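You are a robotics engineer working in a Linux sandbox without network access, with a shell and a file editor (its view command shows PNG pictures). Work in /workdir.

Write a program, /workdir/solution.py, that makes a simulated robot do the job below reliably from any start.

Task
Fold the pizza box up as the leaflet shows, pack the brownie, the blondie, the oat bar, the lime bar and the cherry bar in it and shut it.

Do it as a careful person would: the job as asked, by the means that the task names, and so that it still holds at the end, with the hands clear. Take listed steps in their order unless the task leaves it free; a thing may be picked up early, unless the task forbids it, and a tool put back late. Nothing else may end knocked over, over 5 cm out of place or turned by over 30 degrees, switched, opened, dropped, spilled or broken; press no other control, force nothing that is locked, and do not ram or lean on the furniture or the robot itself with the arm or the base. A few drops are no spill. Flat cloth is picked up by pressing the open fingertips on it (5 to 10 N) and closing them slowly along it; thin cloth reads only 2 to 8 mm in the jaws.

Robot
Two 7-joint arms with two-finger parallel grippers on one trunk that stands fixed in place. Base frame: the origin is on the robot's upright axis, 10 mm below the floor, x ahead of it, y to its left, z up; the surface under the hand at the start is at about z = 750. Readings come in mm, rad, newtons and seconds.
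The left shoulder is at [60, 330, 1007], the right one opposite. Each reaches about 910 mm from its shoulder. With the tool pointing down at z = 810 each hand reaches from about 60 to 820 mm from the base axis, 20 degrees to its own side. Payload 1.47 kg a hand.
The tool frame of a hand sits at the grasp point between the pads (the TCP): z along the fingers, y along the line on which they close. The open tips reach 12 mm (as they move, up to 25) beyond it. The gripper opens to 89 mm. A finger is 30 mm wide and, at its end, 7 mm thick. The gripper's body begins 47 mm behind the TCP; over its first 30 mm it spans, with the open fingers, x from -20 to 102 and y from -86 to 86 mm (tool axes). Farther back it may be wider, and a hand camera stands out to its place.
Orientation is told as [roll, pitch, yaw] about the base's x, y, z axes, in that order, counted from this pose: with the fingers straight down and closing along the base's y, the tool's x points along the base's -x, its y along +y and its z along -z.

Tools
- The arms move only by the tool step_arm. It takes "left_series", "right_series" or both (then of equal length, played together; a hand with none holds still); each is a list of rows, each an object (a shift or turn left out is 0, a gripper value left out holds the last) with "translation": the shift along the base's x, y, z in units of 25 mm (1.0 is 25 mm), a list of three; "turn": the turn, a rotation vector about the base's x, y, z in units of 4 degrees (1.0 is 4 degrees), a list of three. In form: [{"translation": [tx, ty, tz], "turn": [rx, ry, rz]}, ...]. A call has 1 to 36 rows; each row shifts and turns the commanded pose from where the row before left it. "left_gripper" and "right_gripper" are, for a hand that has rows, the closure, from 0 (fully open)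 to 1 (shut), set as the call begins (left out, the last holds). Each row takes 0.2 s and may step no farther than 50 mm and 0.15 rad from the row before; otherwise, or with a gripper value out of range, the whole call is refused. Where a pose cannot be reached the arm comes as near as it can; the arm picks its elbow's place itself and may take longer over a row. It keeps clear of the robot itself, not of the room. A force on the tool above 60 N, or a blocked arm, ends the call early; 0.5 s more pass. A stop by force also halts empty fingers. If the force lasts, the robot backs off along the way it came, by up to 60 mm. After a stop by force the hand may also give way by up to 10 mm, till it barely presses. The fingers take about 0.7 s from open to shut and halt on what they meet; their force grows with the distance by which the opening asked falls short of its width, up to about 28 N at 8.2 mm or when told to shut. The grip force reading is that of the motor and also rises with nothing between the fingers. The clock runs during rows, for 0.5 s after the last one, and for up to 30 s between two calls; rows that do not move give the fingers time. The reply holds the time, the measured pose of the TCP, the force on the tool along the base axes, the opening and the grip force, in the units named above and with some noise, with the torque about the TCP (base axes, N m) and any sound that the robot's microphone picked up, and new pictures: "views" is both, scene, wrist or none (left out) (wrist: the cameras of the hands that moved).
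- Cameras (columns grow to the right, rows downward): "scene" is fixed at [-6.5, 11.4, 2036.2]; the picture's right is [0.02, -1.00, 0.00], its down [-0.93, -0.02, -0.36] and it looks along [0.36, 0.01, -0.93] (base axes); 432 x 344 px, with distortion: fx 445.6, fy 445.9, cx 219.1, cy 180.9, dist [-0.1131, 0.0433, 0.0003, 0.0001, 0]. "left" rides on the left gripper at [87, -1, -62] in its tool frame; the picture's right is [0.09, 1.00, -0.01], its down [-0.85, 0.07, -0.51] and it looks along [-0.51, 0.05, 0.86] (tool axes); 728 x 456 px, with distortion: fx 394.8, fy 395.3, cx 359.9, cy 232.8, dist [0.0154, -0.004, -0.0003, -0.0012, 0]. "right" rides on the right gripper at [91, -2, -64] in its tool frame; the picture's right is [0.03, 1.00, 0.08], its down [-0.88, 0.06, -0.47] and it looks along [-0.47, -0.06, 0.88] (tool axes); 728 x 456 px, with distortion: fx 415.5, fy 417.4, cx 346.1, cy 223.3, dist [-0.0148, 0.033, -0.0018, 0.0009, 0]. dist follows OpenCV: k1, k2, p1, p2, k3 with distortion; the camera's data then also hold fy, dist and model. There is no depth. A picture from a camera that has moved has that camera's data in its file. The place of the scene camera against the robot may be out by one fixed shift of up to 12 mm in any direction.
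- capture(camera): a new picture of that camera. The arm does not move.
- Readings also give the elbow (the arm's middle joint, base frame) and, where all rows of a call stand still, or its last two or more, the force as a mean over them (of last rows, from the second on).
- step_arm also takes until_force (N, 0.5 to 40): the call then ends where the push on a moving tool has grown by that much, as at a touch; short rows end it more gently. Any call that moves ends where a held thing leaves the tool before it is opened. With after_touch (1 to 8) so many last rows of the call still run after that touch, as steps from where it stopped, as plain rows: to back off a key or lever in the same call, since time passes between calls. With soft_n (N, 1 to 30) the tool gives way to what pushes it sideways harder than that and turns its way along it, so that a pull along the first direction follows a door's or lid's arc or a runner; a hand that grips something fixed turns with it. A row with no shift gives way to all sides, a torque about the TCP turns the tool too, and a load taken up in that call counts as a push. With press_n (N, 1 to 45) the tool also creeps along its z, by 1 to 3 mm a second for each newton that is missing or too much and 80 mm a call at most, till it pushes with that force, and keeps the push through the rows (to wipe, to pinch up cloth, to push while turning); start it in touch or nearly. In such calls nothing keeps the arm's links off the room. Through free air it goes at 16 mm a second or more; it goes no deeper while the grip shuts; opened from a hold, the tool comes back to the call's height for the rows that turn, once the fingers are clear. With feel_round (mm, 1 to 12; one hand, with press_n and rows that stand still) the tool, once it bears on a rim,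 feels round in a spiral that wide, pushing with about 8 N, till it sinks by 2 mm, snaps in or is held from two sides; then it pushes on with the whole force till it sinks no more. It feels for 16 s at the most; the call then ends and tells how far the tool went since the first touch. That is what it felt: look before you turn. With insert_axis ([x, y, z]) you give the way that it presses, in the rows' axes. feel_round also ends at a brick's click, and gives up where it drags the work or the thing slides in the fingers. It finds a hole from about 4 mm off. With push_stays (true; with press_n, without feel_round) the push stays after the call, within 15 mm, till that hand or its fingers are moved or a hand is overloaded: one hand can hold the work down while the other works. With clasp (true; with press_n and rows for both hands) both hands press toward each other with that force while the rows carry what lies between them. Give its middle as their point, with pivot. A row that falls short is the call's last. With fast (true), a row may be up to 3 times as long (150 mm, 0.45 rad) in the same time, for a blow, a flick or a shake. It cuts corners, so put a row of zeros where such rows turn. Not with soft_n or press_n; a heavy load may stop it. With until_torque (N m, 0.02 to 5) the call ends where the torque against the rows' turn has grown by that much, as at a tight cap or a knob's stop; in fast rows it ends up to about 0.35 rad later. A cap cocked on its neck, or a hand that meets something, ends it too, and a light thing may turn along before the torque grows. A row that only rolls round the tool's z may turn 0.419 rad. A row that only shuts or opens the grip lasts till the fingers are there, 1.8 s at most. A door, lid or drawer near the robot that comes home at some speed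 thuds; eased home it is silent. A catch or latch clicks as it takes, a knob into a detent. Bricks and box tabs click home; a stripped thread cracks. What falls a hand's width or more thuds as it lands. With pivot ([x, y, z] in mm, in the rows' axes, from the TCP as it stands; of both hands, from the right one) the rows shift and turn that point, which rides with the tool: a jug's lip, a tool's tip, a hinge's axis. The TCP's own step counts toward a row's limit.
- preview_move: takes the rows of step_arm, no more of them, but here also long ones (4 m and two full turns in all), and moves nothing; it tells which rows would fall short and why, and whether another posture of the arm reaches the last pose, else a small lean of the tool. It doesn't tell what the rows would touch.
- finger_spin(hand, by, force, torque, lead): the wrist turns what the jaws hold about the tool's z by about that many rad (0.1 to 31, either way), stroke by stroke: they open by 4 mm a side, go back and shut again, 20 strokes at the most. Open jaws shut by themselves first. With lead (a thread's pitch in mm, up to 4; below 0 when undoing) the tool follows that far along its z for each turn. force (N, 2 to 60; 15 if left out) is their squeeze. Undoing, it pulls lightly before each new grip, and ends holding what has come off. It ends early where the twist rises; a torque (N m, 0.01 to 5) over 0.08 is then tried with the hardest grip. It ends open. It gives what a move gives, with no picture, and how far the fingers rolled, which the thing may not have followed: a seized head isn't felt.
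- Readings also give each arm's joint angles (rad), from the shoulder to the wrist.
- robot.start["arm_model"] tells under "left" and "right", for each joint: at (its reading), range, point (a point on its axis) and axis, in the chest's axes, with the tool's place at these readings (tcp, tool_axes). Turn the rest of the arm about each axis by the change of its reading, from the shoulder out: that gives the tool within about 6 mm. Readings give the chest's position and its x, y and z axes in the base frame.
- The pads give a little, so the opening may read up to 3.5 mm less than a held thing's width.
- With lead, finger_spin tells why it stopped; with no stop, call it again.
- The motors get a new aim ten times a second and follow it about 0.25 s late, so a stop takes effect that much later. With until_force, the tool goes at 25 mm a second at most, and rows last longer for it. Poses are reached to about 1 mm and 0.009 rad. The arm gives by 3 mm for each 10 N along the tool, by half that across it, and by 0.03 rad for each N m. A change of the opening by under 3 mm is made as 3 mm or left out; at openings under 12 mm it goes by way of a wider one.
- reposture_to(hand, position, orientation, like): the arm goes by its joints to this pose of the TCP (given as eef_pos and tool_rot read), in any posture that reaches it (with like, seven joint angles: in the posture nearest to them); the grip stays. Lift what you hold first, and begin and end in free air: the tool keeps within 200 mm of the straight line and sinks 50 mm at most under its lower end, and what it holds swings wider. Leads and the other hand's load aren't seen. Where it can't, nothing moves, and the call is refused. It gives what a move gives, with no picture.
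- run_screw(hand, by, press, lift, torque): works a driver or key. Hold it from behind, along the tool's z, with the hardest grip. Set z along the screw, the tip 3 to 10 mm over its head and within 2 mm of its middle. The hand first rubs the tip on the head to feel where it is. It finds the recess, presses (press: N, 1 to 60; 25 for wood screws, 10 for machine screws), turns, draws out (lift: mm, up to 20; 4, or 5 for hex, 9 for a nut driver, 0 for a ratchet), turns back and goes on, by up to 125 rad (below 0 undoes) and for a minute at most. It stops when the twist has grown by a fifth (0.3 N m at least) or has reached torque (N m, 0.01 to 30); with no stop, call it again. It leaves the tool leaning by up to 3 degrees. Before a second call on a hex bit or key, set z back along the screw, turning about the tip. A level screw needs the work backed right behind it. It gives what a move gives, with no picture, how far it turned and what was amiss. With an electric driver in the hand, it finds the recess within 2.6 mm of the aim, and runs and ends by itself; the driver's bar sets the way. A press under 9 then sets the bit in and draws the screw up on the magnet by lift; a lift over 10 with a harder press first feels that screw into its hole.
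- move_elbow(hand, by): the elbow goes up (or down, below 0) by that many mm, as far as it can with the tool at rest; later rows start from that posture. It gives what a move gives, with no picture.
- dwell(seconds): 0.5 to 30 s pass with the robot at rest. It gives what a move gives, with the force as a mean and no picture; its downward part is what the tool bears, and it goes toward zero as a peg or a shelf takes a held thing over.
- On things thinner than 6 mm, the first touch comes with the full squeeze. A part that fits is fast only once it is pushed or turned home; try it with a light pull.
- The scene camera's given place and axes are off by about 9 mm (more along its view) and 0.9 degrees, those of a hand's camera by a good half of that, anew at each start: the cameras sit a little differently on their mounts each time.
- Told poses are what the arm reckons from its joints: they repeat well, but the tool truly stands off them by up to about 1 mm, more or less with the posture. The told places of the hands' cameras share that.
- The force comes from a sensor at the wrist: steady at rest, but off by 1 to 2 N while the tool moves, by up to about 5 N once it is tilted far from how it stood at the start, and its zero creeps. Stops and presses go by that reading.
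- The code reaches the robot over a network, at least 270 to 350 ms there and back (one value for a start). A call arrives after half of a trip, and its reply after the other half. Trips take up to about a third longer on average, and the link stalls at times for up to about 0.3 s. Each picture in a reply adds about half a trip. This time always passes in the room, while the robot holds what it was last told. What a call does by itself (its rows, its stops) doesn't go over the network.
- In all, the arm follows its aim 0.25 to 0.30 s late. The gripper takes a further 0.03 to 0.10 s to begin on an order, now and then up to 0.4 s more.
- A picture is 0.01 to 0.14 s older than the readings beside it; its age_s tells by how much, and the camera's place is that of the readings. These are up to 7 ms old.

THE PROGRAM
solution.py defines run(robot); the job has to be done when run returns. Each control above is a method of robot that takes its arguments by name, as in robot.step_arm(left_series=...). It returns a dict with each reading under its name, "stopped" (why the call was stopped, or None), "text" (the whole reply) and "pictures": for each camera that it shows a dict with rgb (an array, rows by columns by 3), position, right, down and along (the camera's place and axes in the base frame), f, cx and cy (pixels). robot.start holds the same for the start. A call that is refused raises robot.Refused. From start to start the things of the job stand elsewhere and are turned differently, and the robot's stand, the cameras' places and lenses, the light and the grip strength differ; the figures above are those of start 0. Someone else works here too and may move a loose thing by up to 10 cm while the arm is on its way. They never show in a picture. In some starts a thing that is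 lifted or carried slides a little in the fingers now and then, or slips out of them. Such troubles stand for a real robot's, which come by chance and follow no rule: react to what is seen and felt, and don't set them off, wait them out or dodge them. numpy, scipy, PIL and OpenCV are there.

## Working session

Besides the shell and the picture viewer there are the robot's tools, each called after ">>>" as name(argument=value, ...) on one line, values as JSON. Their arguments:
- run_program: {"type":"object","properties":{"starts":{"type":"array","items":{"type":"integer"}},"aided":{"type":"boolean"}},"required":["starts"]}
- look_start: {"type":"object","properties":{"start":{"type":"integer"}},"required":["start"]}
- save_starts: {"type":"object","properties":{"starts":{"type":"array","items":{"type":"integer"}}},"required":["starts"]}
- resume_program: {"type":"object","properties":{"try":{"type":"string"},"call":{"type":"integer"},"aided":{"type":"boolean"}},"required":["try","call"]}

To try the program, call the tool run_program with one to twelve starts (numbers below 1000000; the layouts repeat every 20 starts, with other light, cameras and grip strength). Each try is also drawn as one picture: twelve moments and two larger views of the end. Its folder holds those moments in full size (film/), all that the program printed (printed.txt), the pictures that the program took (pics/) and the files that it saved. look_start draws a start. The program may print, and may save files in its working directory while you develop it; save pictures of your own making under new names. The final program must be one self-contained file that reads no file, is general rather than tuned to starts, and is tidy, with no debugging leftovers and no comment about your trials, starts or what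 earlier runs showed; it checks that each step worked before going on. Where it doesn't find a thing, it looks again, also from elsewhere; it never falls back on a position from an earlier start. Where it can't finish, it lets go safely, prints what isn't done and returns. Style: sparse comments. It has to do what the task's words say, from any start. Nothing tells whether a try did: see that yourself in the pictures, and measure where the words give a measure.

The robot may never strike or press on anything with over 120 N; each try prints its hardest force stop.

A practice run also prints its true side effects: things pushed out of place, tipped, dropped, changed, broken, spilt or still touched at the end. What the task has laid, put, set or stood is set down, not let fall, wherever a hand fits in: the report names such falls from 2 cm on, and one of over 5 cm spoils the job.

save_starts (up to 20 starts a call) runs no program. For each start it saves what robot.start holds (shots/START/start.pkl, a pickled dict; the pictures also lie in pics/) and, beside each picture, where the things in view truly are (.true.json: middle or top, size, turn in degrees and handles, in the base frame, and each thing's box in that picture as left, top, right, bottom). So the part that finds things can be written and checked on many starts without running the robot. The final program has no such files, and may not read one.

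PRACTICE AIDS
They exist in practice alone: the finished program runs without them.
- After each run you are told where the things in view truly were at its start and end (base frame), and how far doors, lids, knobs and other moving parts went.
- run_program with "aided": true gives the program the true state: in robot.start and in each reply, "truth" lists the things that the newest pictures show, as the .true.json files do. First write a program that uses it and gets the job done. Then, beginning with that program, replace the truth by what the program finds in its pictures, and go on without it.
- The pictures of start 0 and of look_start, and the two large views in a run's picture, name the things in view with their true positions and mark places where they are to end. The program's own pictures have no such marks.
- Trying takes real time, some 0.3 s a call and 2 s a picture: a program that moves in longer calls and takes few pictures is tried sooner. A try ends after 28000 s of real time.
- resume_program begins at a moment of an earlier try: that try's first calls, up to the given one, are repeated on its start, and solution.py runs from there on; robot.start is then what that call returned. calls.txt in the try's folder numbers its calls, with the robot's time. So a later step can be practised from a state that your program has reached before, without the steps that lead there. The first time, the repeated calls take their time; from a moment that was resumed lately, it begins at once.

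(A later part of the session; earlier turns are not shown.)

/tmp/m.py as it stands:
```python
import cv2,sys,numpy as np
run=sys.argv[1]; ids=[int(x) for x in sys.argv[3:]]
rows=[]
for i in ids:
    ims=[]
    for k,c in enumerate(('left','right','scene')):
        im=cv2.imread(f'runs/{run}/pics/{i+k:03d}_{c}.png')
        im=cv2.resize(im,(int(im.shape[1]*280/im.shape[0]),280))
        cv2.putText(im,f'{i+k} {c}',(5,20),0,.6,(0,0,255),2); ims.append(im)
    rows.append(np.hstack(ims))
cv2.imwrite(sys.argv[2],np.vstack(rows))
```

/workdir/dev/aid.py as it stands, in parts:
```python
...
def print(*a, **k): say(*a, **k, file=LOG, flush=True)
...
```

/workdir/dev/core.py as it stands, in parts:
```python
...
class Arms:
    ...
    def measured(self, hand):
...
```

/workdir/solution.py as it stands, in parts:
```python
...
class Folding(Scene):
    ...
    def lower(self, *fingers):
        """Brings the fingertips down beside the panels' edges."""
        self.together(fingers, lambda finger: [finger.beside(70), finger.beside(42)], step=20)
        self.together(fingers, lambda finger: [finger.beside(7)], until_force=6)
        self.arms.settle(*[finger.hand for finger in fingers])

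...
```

View /workdir/v/a.png

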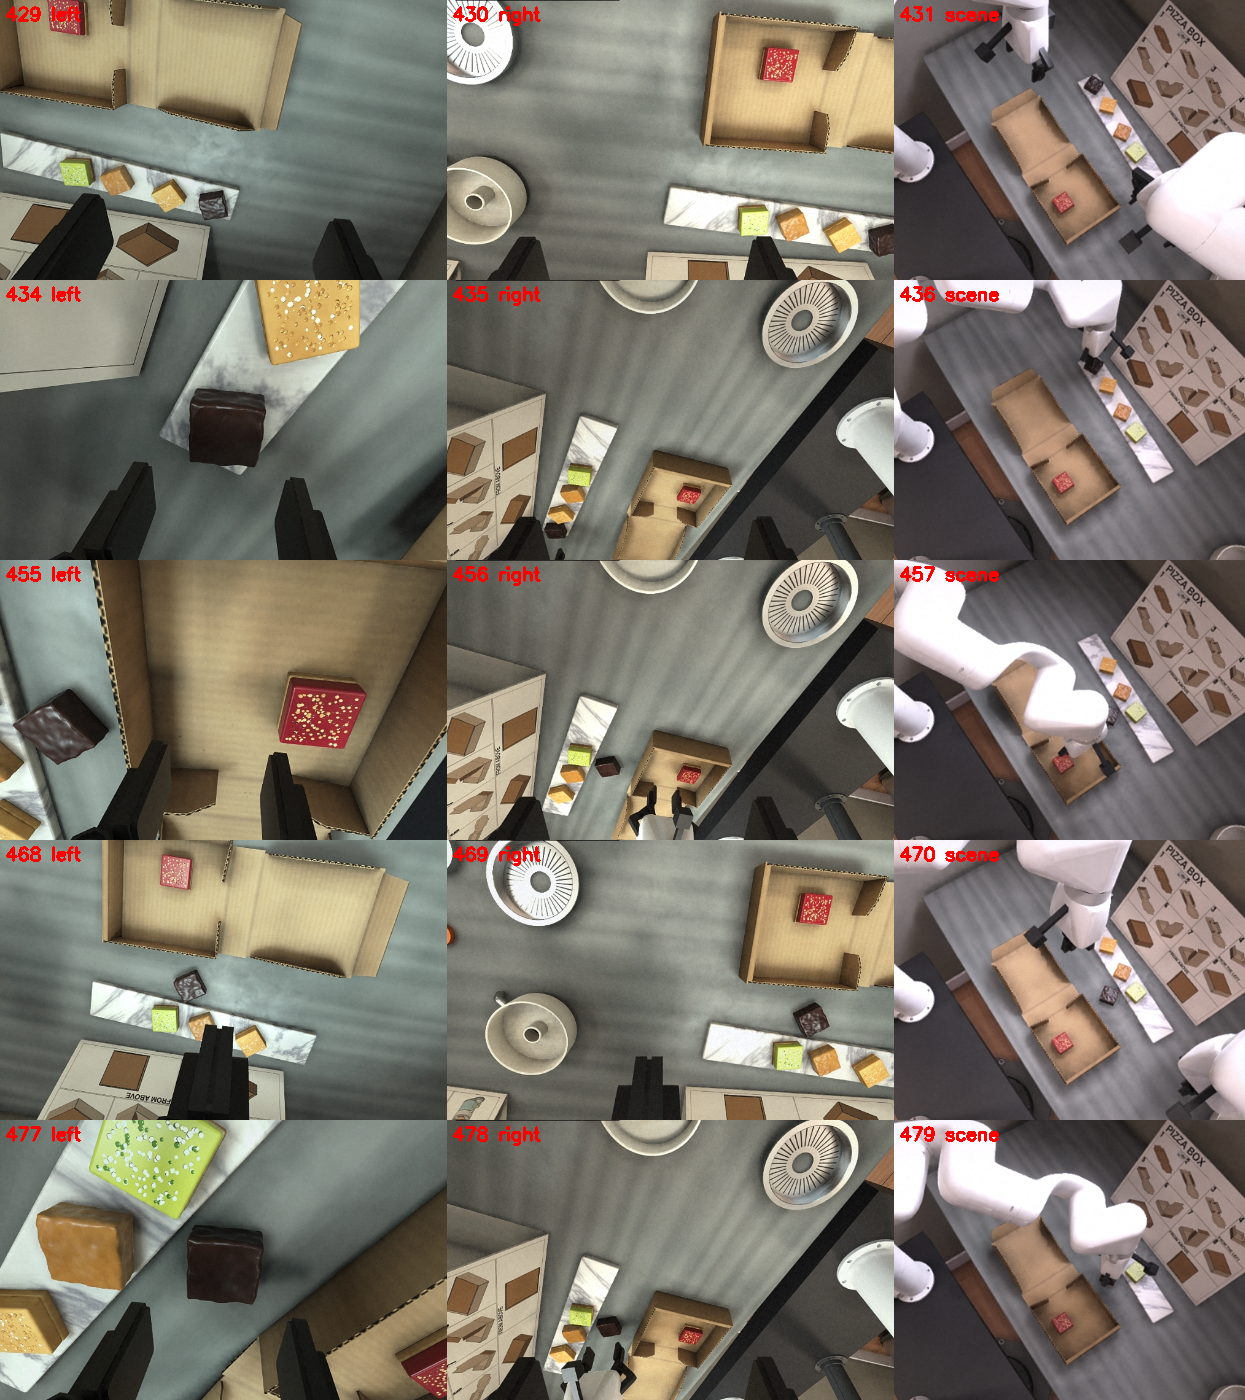

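```bash
cd /workdir && python3 /tmp/m.py 137_start130 v/a.png 408 446 485 521 550 570 && awk '$1>=340' runs/137_start130/calls.txt | awk '{printf "%s:%s:%s ", $1,$2,substr($4,1,3)}'
```

```text
340:750.0:ste 341:750.3:cap 342:750.8:cap 343:751.3:cap 344:754.7:ste 345:756.3:ste 346:758.8:ste 347:759.9:ste 348:762.6:ste 349:765.0:ste 350:769.5:ste 351:773.2:ste 352:777.5:dwe 353:780.8:ste 354:782.7:ste 355:786.2:ste 356:787.5:rep 357:788.8:rep 358:794.5:ste 359:794.8:cap 360:795.3:cap 361:795.8:cap 362:807.3:ste 363:808.6:ste 364:809.9:rep 365:811.4:rep 366:811.7:cap 367:812.2:cap 368:812.6:cap 369:823.1:ste 370:825.5:ste 371:825.8:cap 372:826.3:cap 373:826.8:cap 374:828.3:ste 375:830.4:ste 376:831.6:ste 377:833.3:ste 378:834.5:ste 379:836.1:ste 380:837.2:ste 381:838.3:ste 382:839.4:ste 383:841.0:ste 384:842.4:ste 385:843.4:ste 386:844.5:ste 387:848.4:ste 388:852.7:ste 389:853.1:cap 390:853.5:cap 391:854.0:cap 392:856.0:ste 393:858.1:ste 394:859.4:ste 395:861.0:ste 396:862.5:ste 397:864.0:ste 398:864.4:cap 399:864.9:cap 400:865.4:cap 401:866.1:cap 402:874.4:ste 403:875.7:rep 404:876.1:cap 405:876.6:cap 406:877.1:cap 407:887.2:ste 408:890.2:ste 409:890.6:cap 410:891.1:cap 411:891.7:cap 412:893.3:ste 413:895.3:ste 414:897.3:ste 415:898.4:ste 416:899.7:ste 417:900.8:ste 418:902.1:ste 419:903.2:ste 420:904.2:ste 421:905.3:ste 422:907.5:ste 423:908.6:ste 424:909.8:ste 425:910.8:ste 426:914.1:ste 427:919.6:ste 428:919.9:cap 429:920.4:cap 430:920.8:cap 431:922.9:ste 432:925.1:ste 433:926.4:ste 434:928.3:ste 435:929.8:ste 436:931.5:ste 437:931.8:cap 438:932.3:cap 439:932.9:cap 440:933.5:cap 441:941.8:ste 442:943.5:rep 443:943.8:cap 444:944.2:cap 445:944.7:cap 446:954.7:ste 447:957.4:ste 448:957.7:cap 449:958.2:cap 450:958.7:cap 451:961.0:ste 452:963.7:ste 453:964.9:ste 454:966.6:ste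 455:967.9:ste 456:968.9:ste 457:970.0:ste 458:971.6:ste 459:972.9:ste 460:974.0:ste 461:975.1:ste 462:978.2:ste 463:982.4:ste 464:982.8:cap 465:983.2:cap 466:983.7:cap 467:985.6:ste 468:987.8:ste 469:989.1:ste 470:990.8:ste 471:992.3:ste 472:993.8:ste 473:994.1:cap 474:994.6:cap 475:995.1:cap 476:995.7:cap 477:1004.0:ste 478:1005.4:rep 479:1005.7:cap 480:1006.2:cap 481:1006.7:cap 482:1016.5:ste 483:1018.9:ste 484:1019.3:cap 485:1019.8:cap 486:1020.2:cap 487:1022.5:ste 488:1025.3:ste 489:1026.6:ste 490:1027.7:ste 491:1029.0:ste 492:1030.6:ste 493:1031.9:ste 494:1033.0:ste 495:1034.1:ste 496:1035.7:ste 497:1037.6:ste 498:1038.4:ste 499:1040.3:ste 500:1041.3:ste 501:1042.4:ste 502:1043.5:ste 503:1044.8:ste 504:1045.8:ste 505:1046.9:ste 506:1048.0:ste 507:1049.6:ste 508:1050.9:ste 509:1052.0:ste 510:1053.0:ste 511:1055.3:ste 512:1059.0:ste 513:1059.3:cap 514:1059.8:cap 515:1060.3:cap 516:1062.2:ste 517:1064.4:ste 518:1065.6:ste 519:1067.3:ste 520:1068.8:ste 521:1071.1:ste 522:1071.4:cap 523:1071.8:cap 524:1072.3:cap 525:1072.9:cap 526:1081.3:ste 527:1083.4:rep 528:1083.8:cap 529:1084.3:cap 530:1084.8:cap 531:1094.4:ste 532:1097.4:ste 533:1097.8:cap 534:1098.3:cap 535:1098.8:cap 536:1100.4:ste 537:1102.2:ste 538:1104.3:ste 539:1105.4:ste 540:1106.7:ste 541:1107.8:ste 542:1108.9:ste 543:1110.0:ste 544:1111.2:ste 545:1112.3:ste 546:1113.4:ste 547:1115.0:ste 548:1116.3:ste 549:1117.4:ste 550:1118.5:ste 551:1121.5:ste 552:1129.6:ste 553:1130.7:ste 554:1131.0:cap 555:1131.5:cap 556:1132.1:cap 557:1134.1:ste 558:1136.4:ste 559:1137.7:ste 560:1139.3:ste 561:1140.9:ste 562:1142.4:ste 563:1142.7:cap 564:1143.2:cap 565:1143.8:cap 566:1144.5:cap 567:1150.8:ste 568:1152.4:rep 569:1158.1:ste 570:1159.7:ste 571:1160.0:cap 572:1160.5:cap 573:1161.0:cap 574:1168.2:ste 575:1169.7:ste 576:1170.8:ste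 577:1171.8:ste 578:1172.9:ste 579:1174.1:ste 580:1175.2:ste 581:1177.1:ste 582:1179.2:ste 583:1180.7:ste 584:1185.0:ste 585:1193.1:ste 586:1194.4:ste 587:1196.2:ste 588:1200.3:ste 589:1201.9:ste 590:1203.3:ste 591:1205.0:ste 592:1206.6:ste 593:1207.7:ste 594:1208.7:ste 595:1209.9:ste 596:1212.2:ste 597:1215.0:ste 598:1216.7:ste 599:1218.6:ste 600:1221.1:ste 601:1222.8:ste 602:1227.7:dwe 603:1232.2:ste 604:1234.3:ste 605:1236.7:ste 606:1241.1:ste 607:1242.8:ste 608:1244.4:ste 609:1244.8:cap 610:1245.3:cap 611:1245.8:cap 
```

View /workdir/v/a.png

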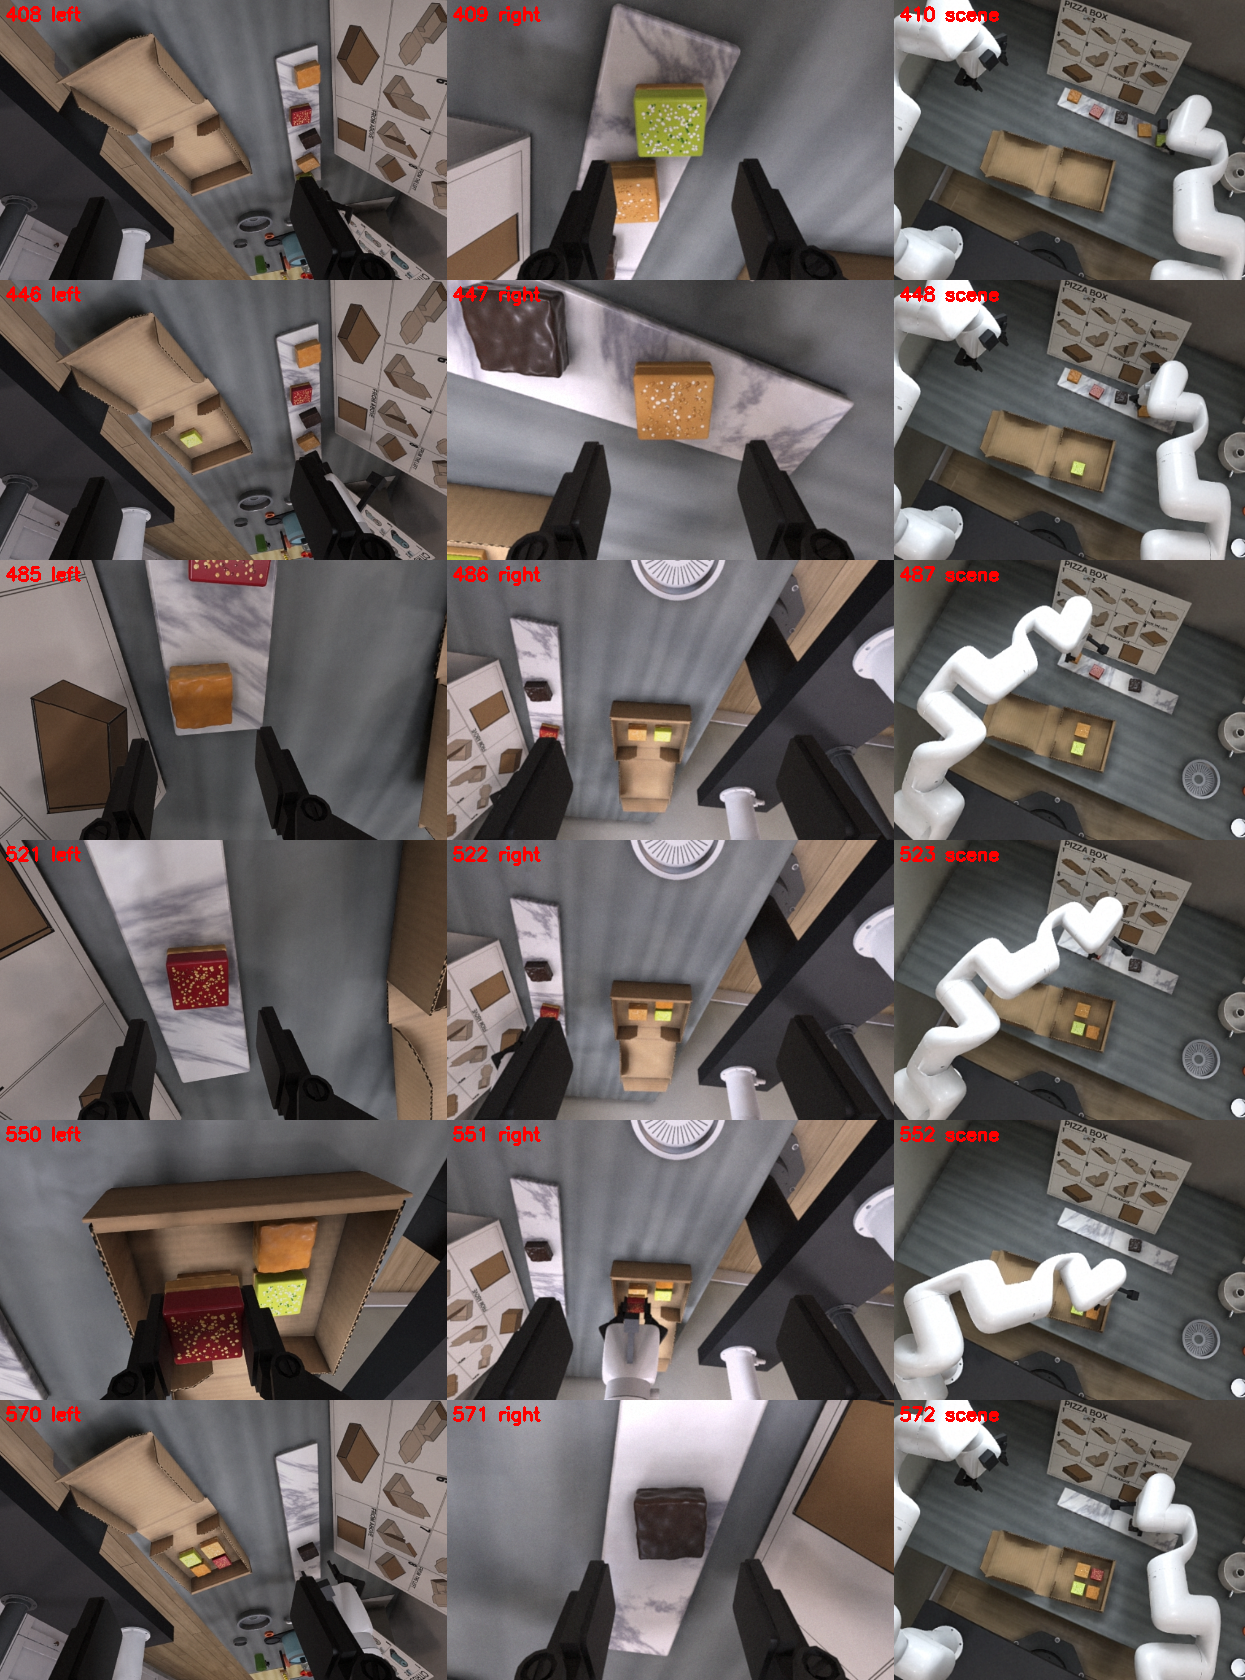

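```bash
cd /workdir && cat dev/core.py > solution.py && cat >> solution.py <<'EOF'


def run(robot):
    a, touches, hand = Arms(robot), 0, 'left'
    size = a.opening(hand) - 14
    print('size', size, a.measured(hand).round(1))

    def grip(opening):
        f = a.grip(hand, opening)
        print('%.1f -> %.1f %.2f' % (opening, a.opening(hand), f), a.force(hand), a.last['stopped'] or '', 'SOUND' * ('sound' in a.last['text'].lower()))
        return f
    for opening in size + np.arange(3.2, -9, -1.3):
        force = grip(opening)
        if force > 0.25:
            force = np.median([force, grip(opening), grip(opening)])
        touches += force > 0.45
        if force > 1.7 or touches == 3:
            break
        grip(opening + 3.1)
    print(a.last['text'])
    grip(size + 14)
EOF
cat runs/137_start130/pics/550_left.json | head -c 600; grep -h "grip" runs/1[0-2]*/log.txt | head -5
```

```text
{"position": [500.8, -122.8, 906.7], "right": [-0.9882, -0.1248, 0.0881], "down": [-0.0542, 0.8257, 0.5614], "along": [-0.1428, 0.5501, -0.8228], "f": 397.9, "cx": 357.9, "cy": 221.3, "fy": 397.7, "dist": [-0.0084, -0.0021, -0.0023, 0.0002, 0], "model": "radial", "age_s": 0.04}   grip 0.5 0.7   grip -1.1 3.5  L24 t=712 ok 0.74 moved 2.3 err [ 1.4 -0.2] 0.4 
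   grip 0.5 0.1   grip -1.3 3.5  L28 t=767 ok 0.61 moved 3.1 err [-0.3 -0.3] 0.0 
   grip 0.5 0.9   grip -1.0 1.1   grip -2.4 2.3  L32 t=826 ok 0.78 moved 3.2 err [-0.2 -0.1] 0.0 
   grip 0.5 0.0   grip -1.3 2.6  L36 t=877 ok 0.64 moved 3.3 err [ 0.1 -0.1] 0.1 
   grip 0.5 3.4  L43 t=959 ok 0.46 moved 1.0 err [-0.6 -2. ] 0.1 
```

>>> resume_program(try="137_start130", call=489)

```text
start 130: the program ran to its end; ended at 1032 s after 4 calls; force stops 0; side effects: the hand isn't clear of cherry bar; picture: runs/138_start130/film.png
truly, at the start (base frame, mm): pizza box middle [452.0, 169.0, 745.0], turned -22.0 degrees; brownie middle [708.0, -21.0, 766.0], turned 16.0 degrees; pizza box inside top [452.0, 171.0, 747.0], turned -22.0 degrees; blondie middle [700.0, -113.0, 767.0], turned 23.0 degrees; oat bar middle [707.0, 160.0, 767.0], turned 1.0 degrees; lime bar middle [691.0, -182.0, 767.0], turned -70.0 degrees; cherry bar middle [689.0, 66.0, 767.0], turned -95.0 degrees; juicer base middle [601.0, -645.0, 801.0], turned -90.0 degrees; drip dish middle [412.0, -579.0, 752.0], turned -35.0 degrees; juice beaker middle [453.0, -803.0, 777.0], turned -88.0 degrees; pizza box left side middle [349.0, 210.0, 745.0], turned to 0.0 degrees (shut 90.0, open 0.0); pizza box left front ear middle [306.0, 101.0, 745.0], turned to -0.0 degrees (shut 90.0, open 0.0); pizza box front wall middle [409.0, 62.0, 745.0], turned to -0.0 degrees (shut 90.0, open 0.0); pizza box wall top middle [399.0, 36.0, 745.0], turned to -0.0 degrees (shut 90.0, open 0.0); spindle block middle [612.0, -811.0, 758.0], turned -61.0 degrees; pizza box inner wall middle [389.0, 11.0, 745.0], turned to 0.0 degrees (shut 90.0, open 0.0)
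truly, at the end (base frame, mm): pizza box middle [452.0, 13.0, 745.0], turned 10.0 degrees; brownie middle [703.0, -76.0, 766.0], turned 15.0 degrees; pizza box inside top [452.0, 14.0, 747.0], turned 10.0 degrees; blondie middle [481.0, 23.0, 757.0], turned -81.0 degrees; oat bar middle [428.0, -38.0, 757.0], turned 10.0 degrees; lime bar middle [420.0, 12.0, 758.0], turned -80.0 degrees; cherry bar middle [689.0, 65.0, 767.0], turned -95.0 degrees; marble slab middle [698.0, -13.0, 750.0], turned 91.0 degrees; pizza box right side middle [537.0, 27.0, 769.0], turned to 91.3 degrees (shut 90.0, open 0.0); box leaflet middle [860.0, 89.0, 876.0], turned -86.0 degrees; pizza box right back ear middle [496.0, 107.0, 769.0], turned to 95.3 degrees (shut 90.0, open 0.0); pizza box right front ear middle [523.0, -65.0, 769.0], turned to 89.6 degrees (shut 90.0, open 0.0); pizza box inner wall middle [466.0, -71.0, 769.0], turned to 85.3 degrees (shut 90.0, open 0.0); pizza box wall top middle [467.0, -75.0, 793.0], turned to 93.8 degrees (shut 90.0, open 0.0); pizza box front wall middle [467.0, -78.0, 769.0], turned to 89.4 degrees (shut 90.0, open 0.0); pizza box back wall middle [432.0, 126.0, 749.0], turned to 10.1 degrees (shut 90.0, open 0.0)
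truly, parts that move: pizza box left side turns from 90 (shut) to 0 (open) degrees: 0 at the start, 0 to 161 on the way, 91.4 at the end; pizza box left front ear turns from 90 (shut) to 0 (open) degrees: -0 at the start, -78.9 to 172 on the way, 89.6 at the end; pizza box front wall turns from 90 (shut) to 0 (open) degrees: -0 at the start, -0 to 91.4 on the way, 89.4 at the end; pizza box wall top turns from 90 (shut) to 0 (open) degrees: -0 at the start, -0.1 to 95 on the way, 93.8 at the end; pizza box inner wall turns from 90 (shut) to 0 (open) degrees: 0 at the start, -0.1 to 108.9 on the way, 85.3 at the end; pizza box left back ear turns from 90 (shut) to 0 (open) degrees: 0 at the start, -78.9 to 170.9 on the way, 96.1 at the end; pizza box back wall turns from 90 (shut) to 0 (open) degrees: -0 at the start, -0.2 to 10.1 on the way, 10.1 at the end; pizza box right side turns from 90 (shut) to 0 (open) degrees: 0 at the start, 0 to 161.7 on the way, 91.3 at the end
size 28.9 [ 6.888e+02  6.480e+01  7.828e+02 -0.000e+00 -2.000e-01  8.460e+01]
32.1 -> 35.7 11.50 [0.3 0.1 2.6]  
32.1 -> 35.7 11.30 [ 0.1 -0.2  3.1]  
32.1 -> 35.7 10.90 [-0.8  0.4  3.9]  
time_s: 1030.6
left_eef_pos: [688.8, 64.9, 783.6]
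left_tool_rot: [-0.002, -0.002, 1.476]
left_wrist_force: [-0.8, 0.4, 3.9]
left_mean force: [0.04, -0.03, 3.17]
left_torque: [0.06, -0.02, 0.0]
left_opening: 35.7
left_grasp_force: 10.9
left_joint angles: [0.37, 0.962, 0.051, 1.124, -0.051, 1.056, -1.241]
left_elbow: [311.0, 230.0, 1130.9]
right_eef_pos: [521.2, -420.1, 1101.6]
right_tool_rot: [-0.002, -0.217, 1.833]
right_wrist_force: [0.5, -0.2, -0.3]
right_mean force: [0.55, -0.19, -0.34]
right_torque: [0.05, 0.07, 0.02]
right_opening: 88.7
right_grasp_force: 0.1
right_joint angles: [-0.133, 0.07, -0.168, 1.566, 0.195, 1.62, 1.009]
right_elbow: [130.0, -348.1, 1295.9]
left joints allow a turn about the tool's z of: [2.094, -4.712]
chest position: [0.0, -0.1, 1007.0]
chest axes: [[1.0, 0.0, 0.0001], [0.0, 1.0, 0.0], [-0.0001, 0.0, 1.0]]
42.9 -> 42.9 0.00 [0.  0.1 0. ]
```

>>> resume_program(try="137_start130", call=488)

```text
start 130: the program ran to its end; ended at 1046 s after 16 calls; force stops 0; side effects: the hand isn't clear of cherry bar; picture: runs/139_start130/film.png
truly, at the start (base frame, mm): pizza box middle [452.0, 169.0, 745.0], turned -22.0 degrees; brownie middle [708.0, -21.0, 766.0], turned 16.0 degrees; pizza box inside top [452.0, 171.0, 747.0], turned -22.0 degrees; blondie middle [700.0, -113.0, 767.0], turned 23.0 degrees; oat bar middle [707.0, 160.0, 767.0], turned 1.0 degrees; lime bar middle [691.0, -182.0, 767.0], turned -70.0 degrees; cherry bar middle [689.0, 66.0, 767.0], turned -95.0 degrees; juicer base middle [601.0, -645.0, 801.0], turned -90.0 degrees; drip dish middle [412.0, -579.0, 752.0], turned -35.0 degrees; juice beaker middle [453.0, -803.0, 777.0], turned -88.0 degrees; pizza box left side middle [349.0, 210.0, 745.0], turned to 0.0 degrees (shut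 90.0, open 0.0); pizza box left front ear middle [306.0, 101.0, 745.0], turned to -0.0 degrees (shut 90.0, open 0.0); pizza box front wall middle [409.0, 62.0, 745.0], turned to -0.0 degrees (shut 90.0, open 0.0); pizza box wall top middle [399.0, 36.0, 745.0], turned to -0.0 degrees (shut 90.0, open 0.0); spindle block middle [612.0, -811.0, 758.0], turned -61.0 degrees; pizza box inner wall middle [389.0, 11.0, 745.0], turned to 0.0 degrees (shut 90.0, open 0.0)
truly, at the end (base frame, mm): pizza box middle [452.0, 13.0, 745.0], turned 10.0 degrees; brownie middle [703.0, -76.0, 766.0], turned 15.0 degrees; pizza box inside top [452.0, 14.0, 747.0], turned 10.0 degrees; blondie middle [481.0, 23.0, 757.0], turned -81.0 degrees; oat bar middle [428.0, -38.0, 757.0], turned 10.0 degrees; lime bar middle [420.0, 12.0, 758.0], turned -80.0 degrees; cherry bar middle [689.0, 65.0, 767.0], turned -95.0 degrees; marble slab middle [698.0, -13.0, 750.0], turned 91.0 degrees; pizza box right side middle [537.0, 27.0, 769.0], turned to 91.3 degrees (shut 90.0, open 0.0); box leaflet middle [860.0, 89.0, 876.0], turned -86.0 degrees; pizza box right back ear middle [496.0, 107.0, 769.0], turned to 95.3 degrees (shut 90.0, open 0.0); pizza box right front ear middle [523.0, -65.0, 769.0], turned to 89.6 degrees (shut 90.0, open 0.0); pizza box inner wall middle [466.0, -71.0, 769.0], turned to 85.3 degrees (shut 90.0, open 0.0); pizza box wall top middle [467.0, -75.0, 793.0], turned to 93.8 degrees (shut 90.0, open 0.0); pizza box front wall middle [467.0, -78.0, 769.0], turned to 89.4 degrees (shut 90.0, open 0.0); pizza box back wall middle [432.0, 126.0, 749.0], turned to 10.1 degrees (shut 90.0, open 0.0)
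truly, parts that move: pizza box left side turns from 90 (shut) to 0 (open) degrees: 0 at the start, 0 to 161 on the way, 91.4 at the end; pizza box left front ear turns from 90 (shut) to 0 (open) degrees: -0 at the start, -78.9 to 172 on the way, 89.6 at the end; pizza box front wall turns from 90 (shut) to 0 (open) degrees: -0 at the start, -0 to 91.4 on the way, 89.4 at the end; pizza box wall top turns from 90 (shut) to 0 (open) degrees: -0 at the start, -0.1 to 95 on the way, 93.8 at the end; pizza box inner wall turns from 90 (shut) to 0 (open) degrees: 0 at the start, -0.1 to 108.9 on the way, 85.3 at the end; pizza box left back ear turns from 90 (shut) to 0 (open) degrees: 0 at the start, -78.9 to 170.9 on the way, 96.1 at the end; pizza box back wall turns from 90 (shut) to 0 (open) degrees: -0 at the start, -0.2 to 10.1 on the way, 10.1 at the end; pizza box right side turns from 90 (shut) to 0 (open) degrees: 0 at the start, 0 to 161.7 on the way, 91.3 at the end
size 42.0 [ 6.888e+02  6.470e+01  7.828e+02 -0.000e+00 -2.000e-01  8.460e+01]
45.2 -> 44.7 0.10 [0.  0.  0.4]  
48.3 -> 48.1 0.10 [ 0.1 -0.1  0.4]  
43.9 -> 44.1 0.00 [0.  0.  0.4]  
47.0 -> 46.7 0.00 [0.1 0.  0.3]  
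42.6 -> 42.9 0.00 [ 0.1 -0.1  0.4]  
45.7 -> 46.1 0.10 [ 0.1 -0.1  0.4]  
41.3 -> 40.9 0.10 [0.  0.  0.4]  
44.4 -> 44.7 0.10 [0.1 0.  0.3]  
40.0 -> 40.3 1.20 [ 0.  -0.1  0.3]  
40.0 -> 40.3 1.10 [0.  0.  0.5]  
40.0 -> 40.3 0.60 [0.1 0.  0.4]  
43.1 -> 43.2 0.10 [0.1 0.1 0.4]  
38.7 -> 39.7 2.60 [ 0.  -0.1  0.5]  
38.7 -> 39.7 2.20 [ 0.  -0.1  0.7]  
38.7 -> 39.7 2.30 [ 0.  -0.2  0.8]  
time_s: 1044.6
left_eef_pos: [688.8, 64.8, 783.1]
left_tool_rot: [0.0, -0.004, 1.473]
left_wrist_force: [0.0, -0.2, 0.8]
left_mean force: [-0.02, -0.08, 0.79]
left_torque: [0.03, -0.01, 0.0]
left_opening: 39.7
left_grasp_force: 2.3
left_joint angles: [0.37, 0.962, 0.051, 1.126, -0.052, 1.054, -1.244]
left_elbow: [310.9, 229.8, 1131.9]
right_eef_pos: [521.3, -420.1, 1101.5]
right_tool_rot: [-0.002, -0.216, 1.833]
right_wrist_force: [0.4, -0.3, -0.4]
right_mean force: [0.48, -0.28, -0.36]
right_torque: [0.06, 0.06, 0.01]
right_opening: 88.7
right_grasp_force: 0.0
right_joint angles: [-0.133, 0.07, -0.168, 1.566, 0.195, 1.62, 1.009]
right_elbow: [130.0, -348.0, 1295.9]
left joints allow a turn about the tool's z of: [2.094, -4.712]
chest position: [0.1, -0.1, 1007.0]
chest axes: [[1.0, 0.0, 0.0], [0.0, 1.0, 0.0], [0.0, 0.0, 1.0]]
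56.0 -> 56.0 0.10 [0.  0.1 0.4]
```

```bash
cd /workdir && python3 - <<'EOF'
import cv2,numpy as np
p='runs/137_start130/pics/'
ims=[cv2.imread(p+n+'.png') for n in ('550_left','562_left','603_right','601_right')]
cv2.imwrite('v/a.png',np.vstack([np.hstack(ims[:2]),np.hstack(ims[2:])]))
EOF
cat dev/core.py > solution.py && cat >> solution.py <<'EOF'


def run(robot):
    s = robot.start
    print({k: v for k, v in s.items() if k.split('_', 1)[-1] in ('opening', 'grasp_force', 'wrist_force', 'eef_pos') or k == 'stopped'})
EOF
```

```text
(no output)
```

View /workdir/v/a.png

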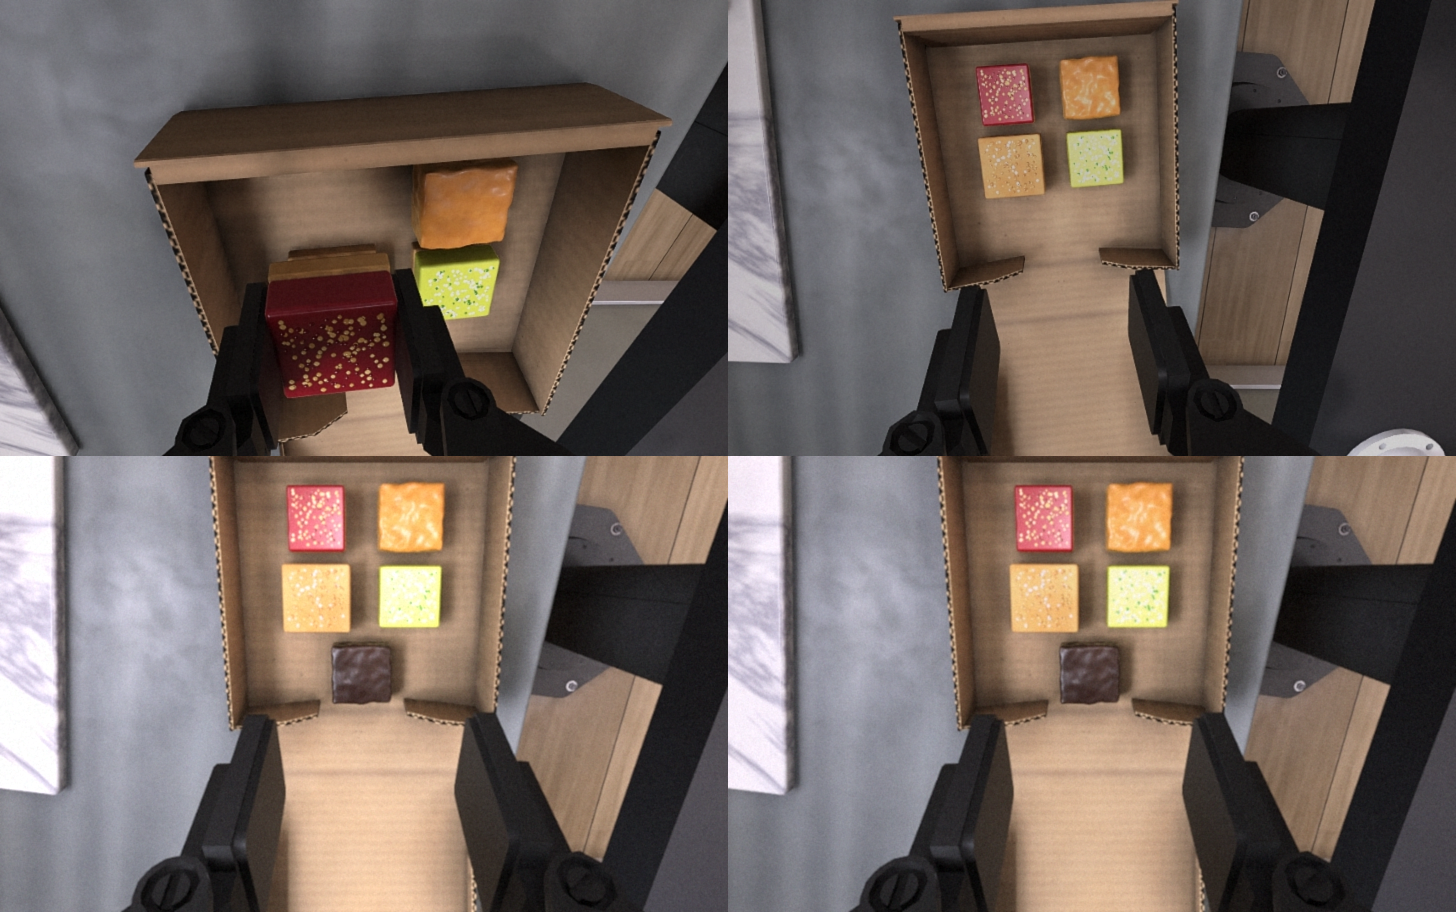

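>>> resume_program(try="137_start130", call=510)

```text
start 130: the program ran to its end; ended at 1053 s after 0 calls; force stops 0; side effects: cherry bar broken; cherry bar is still touched; picture: runs/140_start130/film.png
truly, at the start (base frame, mm): pizza box middle [452.0, 169.0, 745.0], turned -22.0 degrees; brownie middle [708.0, -21.0, 766.0], turned 16.0 degrees; pizza box inside top [452.0, 171.0, 747.0], turned -22.0 degrees; blondie middle [700.0, -113.0, 767.0], turned 23.0 degrees; oat bar middle [707.0, 160.0, 767.0], turned 1.0 degrees; lime bar middle [691.0, -182.0, 767.0], turned -70.0 degrees; cherry bar middle [689.0, 66.0, 767.0], turned -95.0 degrees; juicer base middle [601.0, -645.0, 801.0], turned -90.0 degrees; drip dish middle [412.0, -579.0, 752.0], turned -35.0 degrees; juice beaker middle [453.0, -803.0, 777.0], turned -88.0 degrees; pizza box left side middle [349.0, 210.0, 745.0], turned to 0.0 degrees (shut 90.0, open 0.0); pizza box left front ear middle [306.0, 101.0, 745.0], turned to -0.0 degrees (shut 90.0, open 0.0); pizza box front wall middle [409.0, 62.0, 745.0], turned to -0.0 degrees (shut 90.0, open 0.0); pizza box wall top middle [399.0, 36.0, 745.0], turned to -0.0 degrees (shut 90.0, open 0.0); spindle block middle [612.0, -811.0, 758.0], turned -61.0 degrees; pizza box inner wall middle [389.0, 11.0, 745.0], turned to 0.0 degrees (shut 90.0, open 0.0)
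truly, at the end (base frame, mm): pizza box middle [452.0, 13.0, 745.0], turned 10.0 degrees; brownie middle [703.0, -76.0, 766.0], turned 15.0 degrees; pizza box inside top [452.0, 14.0, 747.0], turned 10.0 degrees; blondie middle [481.0, 23.0, 757.0], turned -81.0 degrees; oat bar middle [428.0, -38.0, 757.0], turned 10.0 degrees; lime bar middle [420.0, 12.0, 758.0], turned -80.0 degrees; cherry bar middle [689.0, 66.0, 767.0], turned -95.0 degrees; marble slab middle [698.0, -13.0, 750.0], turned 91.0 degrees; pizza box right side middle [537.0, 27.0, 769.0], turned to 91.3 degrees (shut 90.0, open 0.0); box leaflet middle [860.0, 89.0, 876.0], turned -86.0 degrees; pizza box right back ear middle [496.0, 107.0, 769.0], turned to 95.3 degrees (shut 90.0, open 0.0); pizza box inner wall middle [466.0, -71.0, 769.0], turned to 85.3 degrees (shut 90.0, open 0.0); pizza box wall top middle [467.0, -75.0, 793.0], turned to 93.8 degrees (shut 90.0, open 0.0); pizza box front wall middle [467.0, -78.0, 769.0], turned to 89.4 degrees (shut 90.0, open 0.0); pizza box back wall middle [432.0, 126.0, 749.0], turned to 10.1 degrees (shut 90.0, open 0.0); pizza box right lid wing middle [492.0, 244.0, 793.0], turned to 100.3 degrees (shut 90.0, open 0.0)
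truly, parts that move: pizza box left side turns from 90 (shut) to 0 (open) degrees: 0 at the start, 0 to 0 on the way, 0 at the end; pizza box left front ear turns from 90 (shut) to 0 (open) degrees: -0 at the start, -0 to -0 on the way, -0 at the end; pizza box front wall turns from 90 (shut) to 0 (open) degrees: -0 at the start, -0 to 89.4 on the way, 89.4 at the end; pizza box wall top turns from 90 (shut) to 0 (open) degrees: -0 at the start, -0 to 93.8 on the way, 93.8 at the end; pizza box inner wall turns from 90 (shut) to 0 (open) degrees: 0 at the start, 0 to 85.3 on the way, 85.3 at the end; pizza box right side turns from 90 (shut) to 0 (open) degrees: 91.3 at the start, 91.3 to 91.3 on the way, 91.3 at the end; pizza box right back ear turns from 90 (shut) to 0 (open) degrees: 95.3 at the start, 95.3 to 95.3 on the way, 95.3 at the end; pizza box back wall turns from 90 (shut) to 0 (open) degrees: 10.1 at the start, 10.1 to 10.1 on the way, 10.1 at the end
{'stopped': None, 'left_eef_pos': [688.6, 65.0, 782.9], 'left_wrist_force': [0.1, 0.0, 0.4], 'left_opening': 36.8, 'left_grasp_force': 0.8, 'right_eef_pos': [521.3, -420.1, 1101.6], 'right_wrist_force': [0.7, -0.4, -0.4], 'right_opening': 88.7, 'right_grasp_force': 0.1}
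```

>>> resume_program(try="137_start130", call=498)

```text
start 130: the program ran to its end; ended at 1039 s after 0 calls; force stops 0; side effects: cherry bar is still touched; picture: runs/141_start130/film.png
truly, at the start (base frame, mm): pizza box middle [452.0, 169.0, 745.0], turned -22.0 degrees; brownie middle [708.0, -21.0, 766.0], turned 16.0 degrees; pizza box inside top [452.0, 171.0, 747.0], turned -22.0 degrees; blondie middle [700.0, -113.0, 767.0], turned 23.0 degrees; oat bar middle [707.0, 160.0, 767.0], turned 1.0 degrees; lime bar middle [691.0, -182.0, 767.0], turned -70.0 degrees; cherry bar middle [689.0, 66.0, 767.0], turned -95.0 degrees; juicer base middle [601.0, -645.0, 801.0], turned -90.0 degrees; drip dish middle [412.0, -579.0, 752.0], turned -35.0 degrees; juice beaker middle [453.0, -803.0, 777.0], turned -88.0 degrees; pizza box left side middle [349.0, 210.0, 745.0], turned to 0.0 degrees (shut 90.0, open 0.0); pizza box left front ear middle [306.0, 101.0, 745.0], turned to -0.0 degrees (shut 90.0, open 0.0); pizza box front wall middle [409.0, 62.0, 745.0], turned to -0.0 degrees (shut 90.0, open 0.0); pizza box wall top middle [399.0, 36.0, 745.0], turned to -0.0 degrees (shut 90.0, open 0.0); spindle block middle [612.0, -811.0, 758.0], turned -61.0 degrees; pizza box inner wall middle [389.0, 11.0, 745.0], turned to 0.0 degrees (shut 90.0, open 0.0)
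truly, at the end (base frame, mm): pizza box middle [452.0, 13.0, 745.0], turned 10.0 degrees; brownie middle [703.0, -76.0, 766.0], turned 15.0 degrees; pizza box inside top [452.0, 14.0, 747.0], turned 10.0 degrees; blondie middle [481.0, 23.0, 757.0], turned -81.0 degrees; oat bar middle [428.0, -38.0, 757.0], turned 10.0 degrees; lime bar middle [420.0, 12.0, 758.0], turned -80.0 degrees; cherry bar middle [689.0, 65.0, 767.0], turned -95.0 degrees; marble slab middle [698.0, -13.0, 750.0], turned 91.0 degrees; pizza box right side middle [537.0, 27.0, 769.0], turned to 91.3 degrees (shut 90.0, open 0.0); box leaflet middle [860.0, 89.0, 876.0], turned -86.0 degrees; pizza box right back ear middle [496.0, 107.0, 769.0], turned to 95.3 degrees (shut 90.0, open 0.0); pizza box inner wall middle [466.0, -71.0, 769.0], turned to 85.3 degrees (shut 90.0, open 0.0); pizza box wall top middle [467.0, -75.0, 793.0], turned to 93.8 degrees (shut 90.0, open 0.0); pizza box front wall middle [467.0, -78.0, 769.0], turned to 89.4 degrees (shut 90.0, open 0.0); pizza box back wall middle [432.0, 126.0, 749.0], turned to 10.1 degrees (shut 90.0, open 0.0); pizza box right lid wing middle [492.0, 244.0, 793.0], turned to 100.3 degrees (shut 90.0, open 0.0)
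truly, parts that move: pizza box left side turns from 90 (shut) to 0 (open) degrees: 0 at the start, 0 to 0 on the way, 0 at the end; pizza box left front ear turns from 90 (shut) to 0 (open) degrees: -0 at the start, -0 to -0 on the way, -0 at the end; pizza box front wall turns from 90 (shut) to 0 (open) degrees: -0 at the start, -0 to 89.4 on the way, 89.4 at the end; pizza box wall top turns from 90 (shut) to 0 (open) degrees: -0 at the start, -0 to 93.8 on the way, 93.8 at the end; pizza box inner wall turns from 90 (shut) to 0 (open) degrees: 0 at the start, 0 to 85.3 on the way, 85.3 at the end; pizza box right side turns from 90 (shut) to 0 (open) degrees: 91.3 at the start, 91.3 to 91.3 on the way, 91.3 at the end; pizza box right back ear turns from 90 (shut) to 0 (open) degrees: 95.3 at the start, 95.3 to 95.3 on the way, 95.3 at the end; pizza box back wall turns from 90 (shut) to 0 (open) degrees: 10.1 at the start, 10.1 to 10.1 on the way, 10.1 at the end
{'stopped': 'stopped in row 1 (left hand): the held thing left the tool; the commanded pose is now the measured one', 'left_eef_pos': [688.6, 64.9, 781.5], 'left_wrist_force': [0.2, -0.1, 0.3], 'left_opening': 39.1, 'left_grasp_force': 0.9, 'right_eef_pos': [521.3, -420.1, 1101.6], 'right_wrist_force': [0.5, -0.2, -0.5], 'right_opening': 88.7, 'right_grasp_force': 0.1}
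```

>>> resume_program(try="137_start130", call=499)

```text
start 130: the program ran to its end; ended at 1040 s after 0 calls; force stops 0; side effects: cherry bar is still touched; picture: runs/142_start130/film.png
truly, at the start (base frame, mm): pizza box middle [452.0, 169.0, 745.0], turned -22.0 degrees; brownie middle [708.0, -21.0, 766.0], turned 16.0 degrees; pizza box inside top [452.0, 171.0, 747.0], turned -22.0 degrees; blondie middle [700.0, -113.0, 767.0], turned 23.0 degrees; oat bar middle [707.0, 160.0, 767.0], turned 1.0 degrees; lime bar middle [691.0, -182.0, 767.0], turned -70.0 degrees; cherry bar middle [689.0, 66.0, 767.0], turned -95.0 degrees; juicer base middle [601.0, -645.0, 801.0], turned -90.0 degrees; drip dish middle [412.0, -579.0, 752.0], turned -35.0 degrees; juice beaker middle [453.0, -803.0, 777.0], turned -88.0 degrees; pizza box left side middle [349.0, 210.0, 745.0], turned to 0.0 degrees (shut 90.0, open 0.0); pizza box left front ear middle [306.0, 101.0, 745.0], turned to -0.0 degrees (shut 90.0, open 0.0); pizza box front wall middle [409.0, 62.0, 745.0], turned to -0.0 degrees (shut 90.0, open 0.0); pizza box wall top middle [399.0, 36.0, 745.0], turned to -0.0 degrees (shut 90.0, open 0.0); spindle block middle [612.0, -811.0, 758.0], turned -61.0 degrees; pizza box inner wall middle [389.0, 11.0, 745.0], turned to 0.0 degrees (shut 90.0, open 0.0)
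truly, at the end (base frame, mm): pizza box middle [452.0, 13.0, 745.0], turned 10.0 degrees; brownie middle [703.0, -76.0, 766.0], turned 15.0 degrees; pizza box inside top [452.0, 14.0, 747.0], turned 10.0 degrees; blondie middle [481.0, 23.0, 757.0], turned -81.0 degrees; oat bar middle [428.0, -38.0, 757.0], turned 10.0 degrees; lime bar middle [420.0, 12.0, 758.0], turned -80.0 degrees; cherry bar middle [689.0, 66.0, 768.0], turned -95.0 degrees; marble slab middle [698.0, -13.0, 750.0], turned 91.0 degrees; pizza box right side middle [537.0, 27.0, 769.0], turned to 91.3 degrees (shut 90.0, open 0.0); box leaflet middle [860.0, 89.0, 876.0], turned -86.0 degrees; pizza box right back ear middle [496.0, 107.0, 769.0], turned to 95.3 degrees (shut 90.0, open 0.0); pizza box inner wall middle [466.0, -71.0, 769.0], turned to 85.3 degrees (shut 90.0, open 0.0); pizza box wall top middle [467.0, -75.0, 793.0], turned to 93.8 degrees (shut 90.0, open 0.0); pizza box front wall middle [467.0, -78.0, 769.0], turned to 89.4 degrees (shut 90.0, open 0.0); pizza box back wall middle [432.0, 126.0, 749.0], turned to 10.1 degrees (shut 90.0, open 0.0); pizza box right lid wing middle [492.0, 244.0, 793.0], turned to 100.3 degrees (shut 90.0, open 0.0)
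truly, parts that move: pizza box left side turns from 90 (shut) to 0 (open) degrees: 0 at the start, 0 to 0 on the way, 0 at the end; pizza box left front ear turns from 90 (shut) to 0 (open) degrees: -0 at the start, -0 to -0 on the way, -0 at the end; pizza box front wall turns from 90 (shut) to 0 (open) degrees: -0 at the start, -0 to 89.4 on the way, 89.4 at the end; pizza box wall top turns from 90 (shut) to 0 (open) degrees: -0 at the start, -0 to 93.8 on the way, 93.8 at the end; pizza box inner wall turns from 90 (shut) to 0 (open) degrees: 0 at the start, 0 to 85.3 on the way, 85.3 at the end; pizza box right side turns from 90 (shut) to 0 (open) degrees: 91.3 at the start, 91.3 to 91.3 on the way, 91.3 at the end; pizza box right back ear turns from 90 (shut) to 0 (open) degrees: 95.3 at the start, 95.3 to 95.3 on the way, 95.3 at the end; pizza box back wall turns from 90 (shut) to 0 (open) degrees: 10.1 at the start, 10.1 to 10.1 on the way, 10.1 at the end
{'stopped': None, 'left_eef_pos': [688.5, 65.0, 782.4], 'left_wrist_force': [0.0, 0.0, 0.0], 'left_opening': 38.9, 'left_grasp_force': 0.5, 'right_eef_pos': [521.3, -420.1, 1101.6], 'right_wrist_force': [0.6, -0.2, -0.4], 'right_opening': 88.7, 'right_grasp_force': 0.1}
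```

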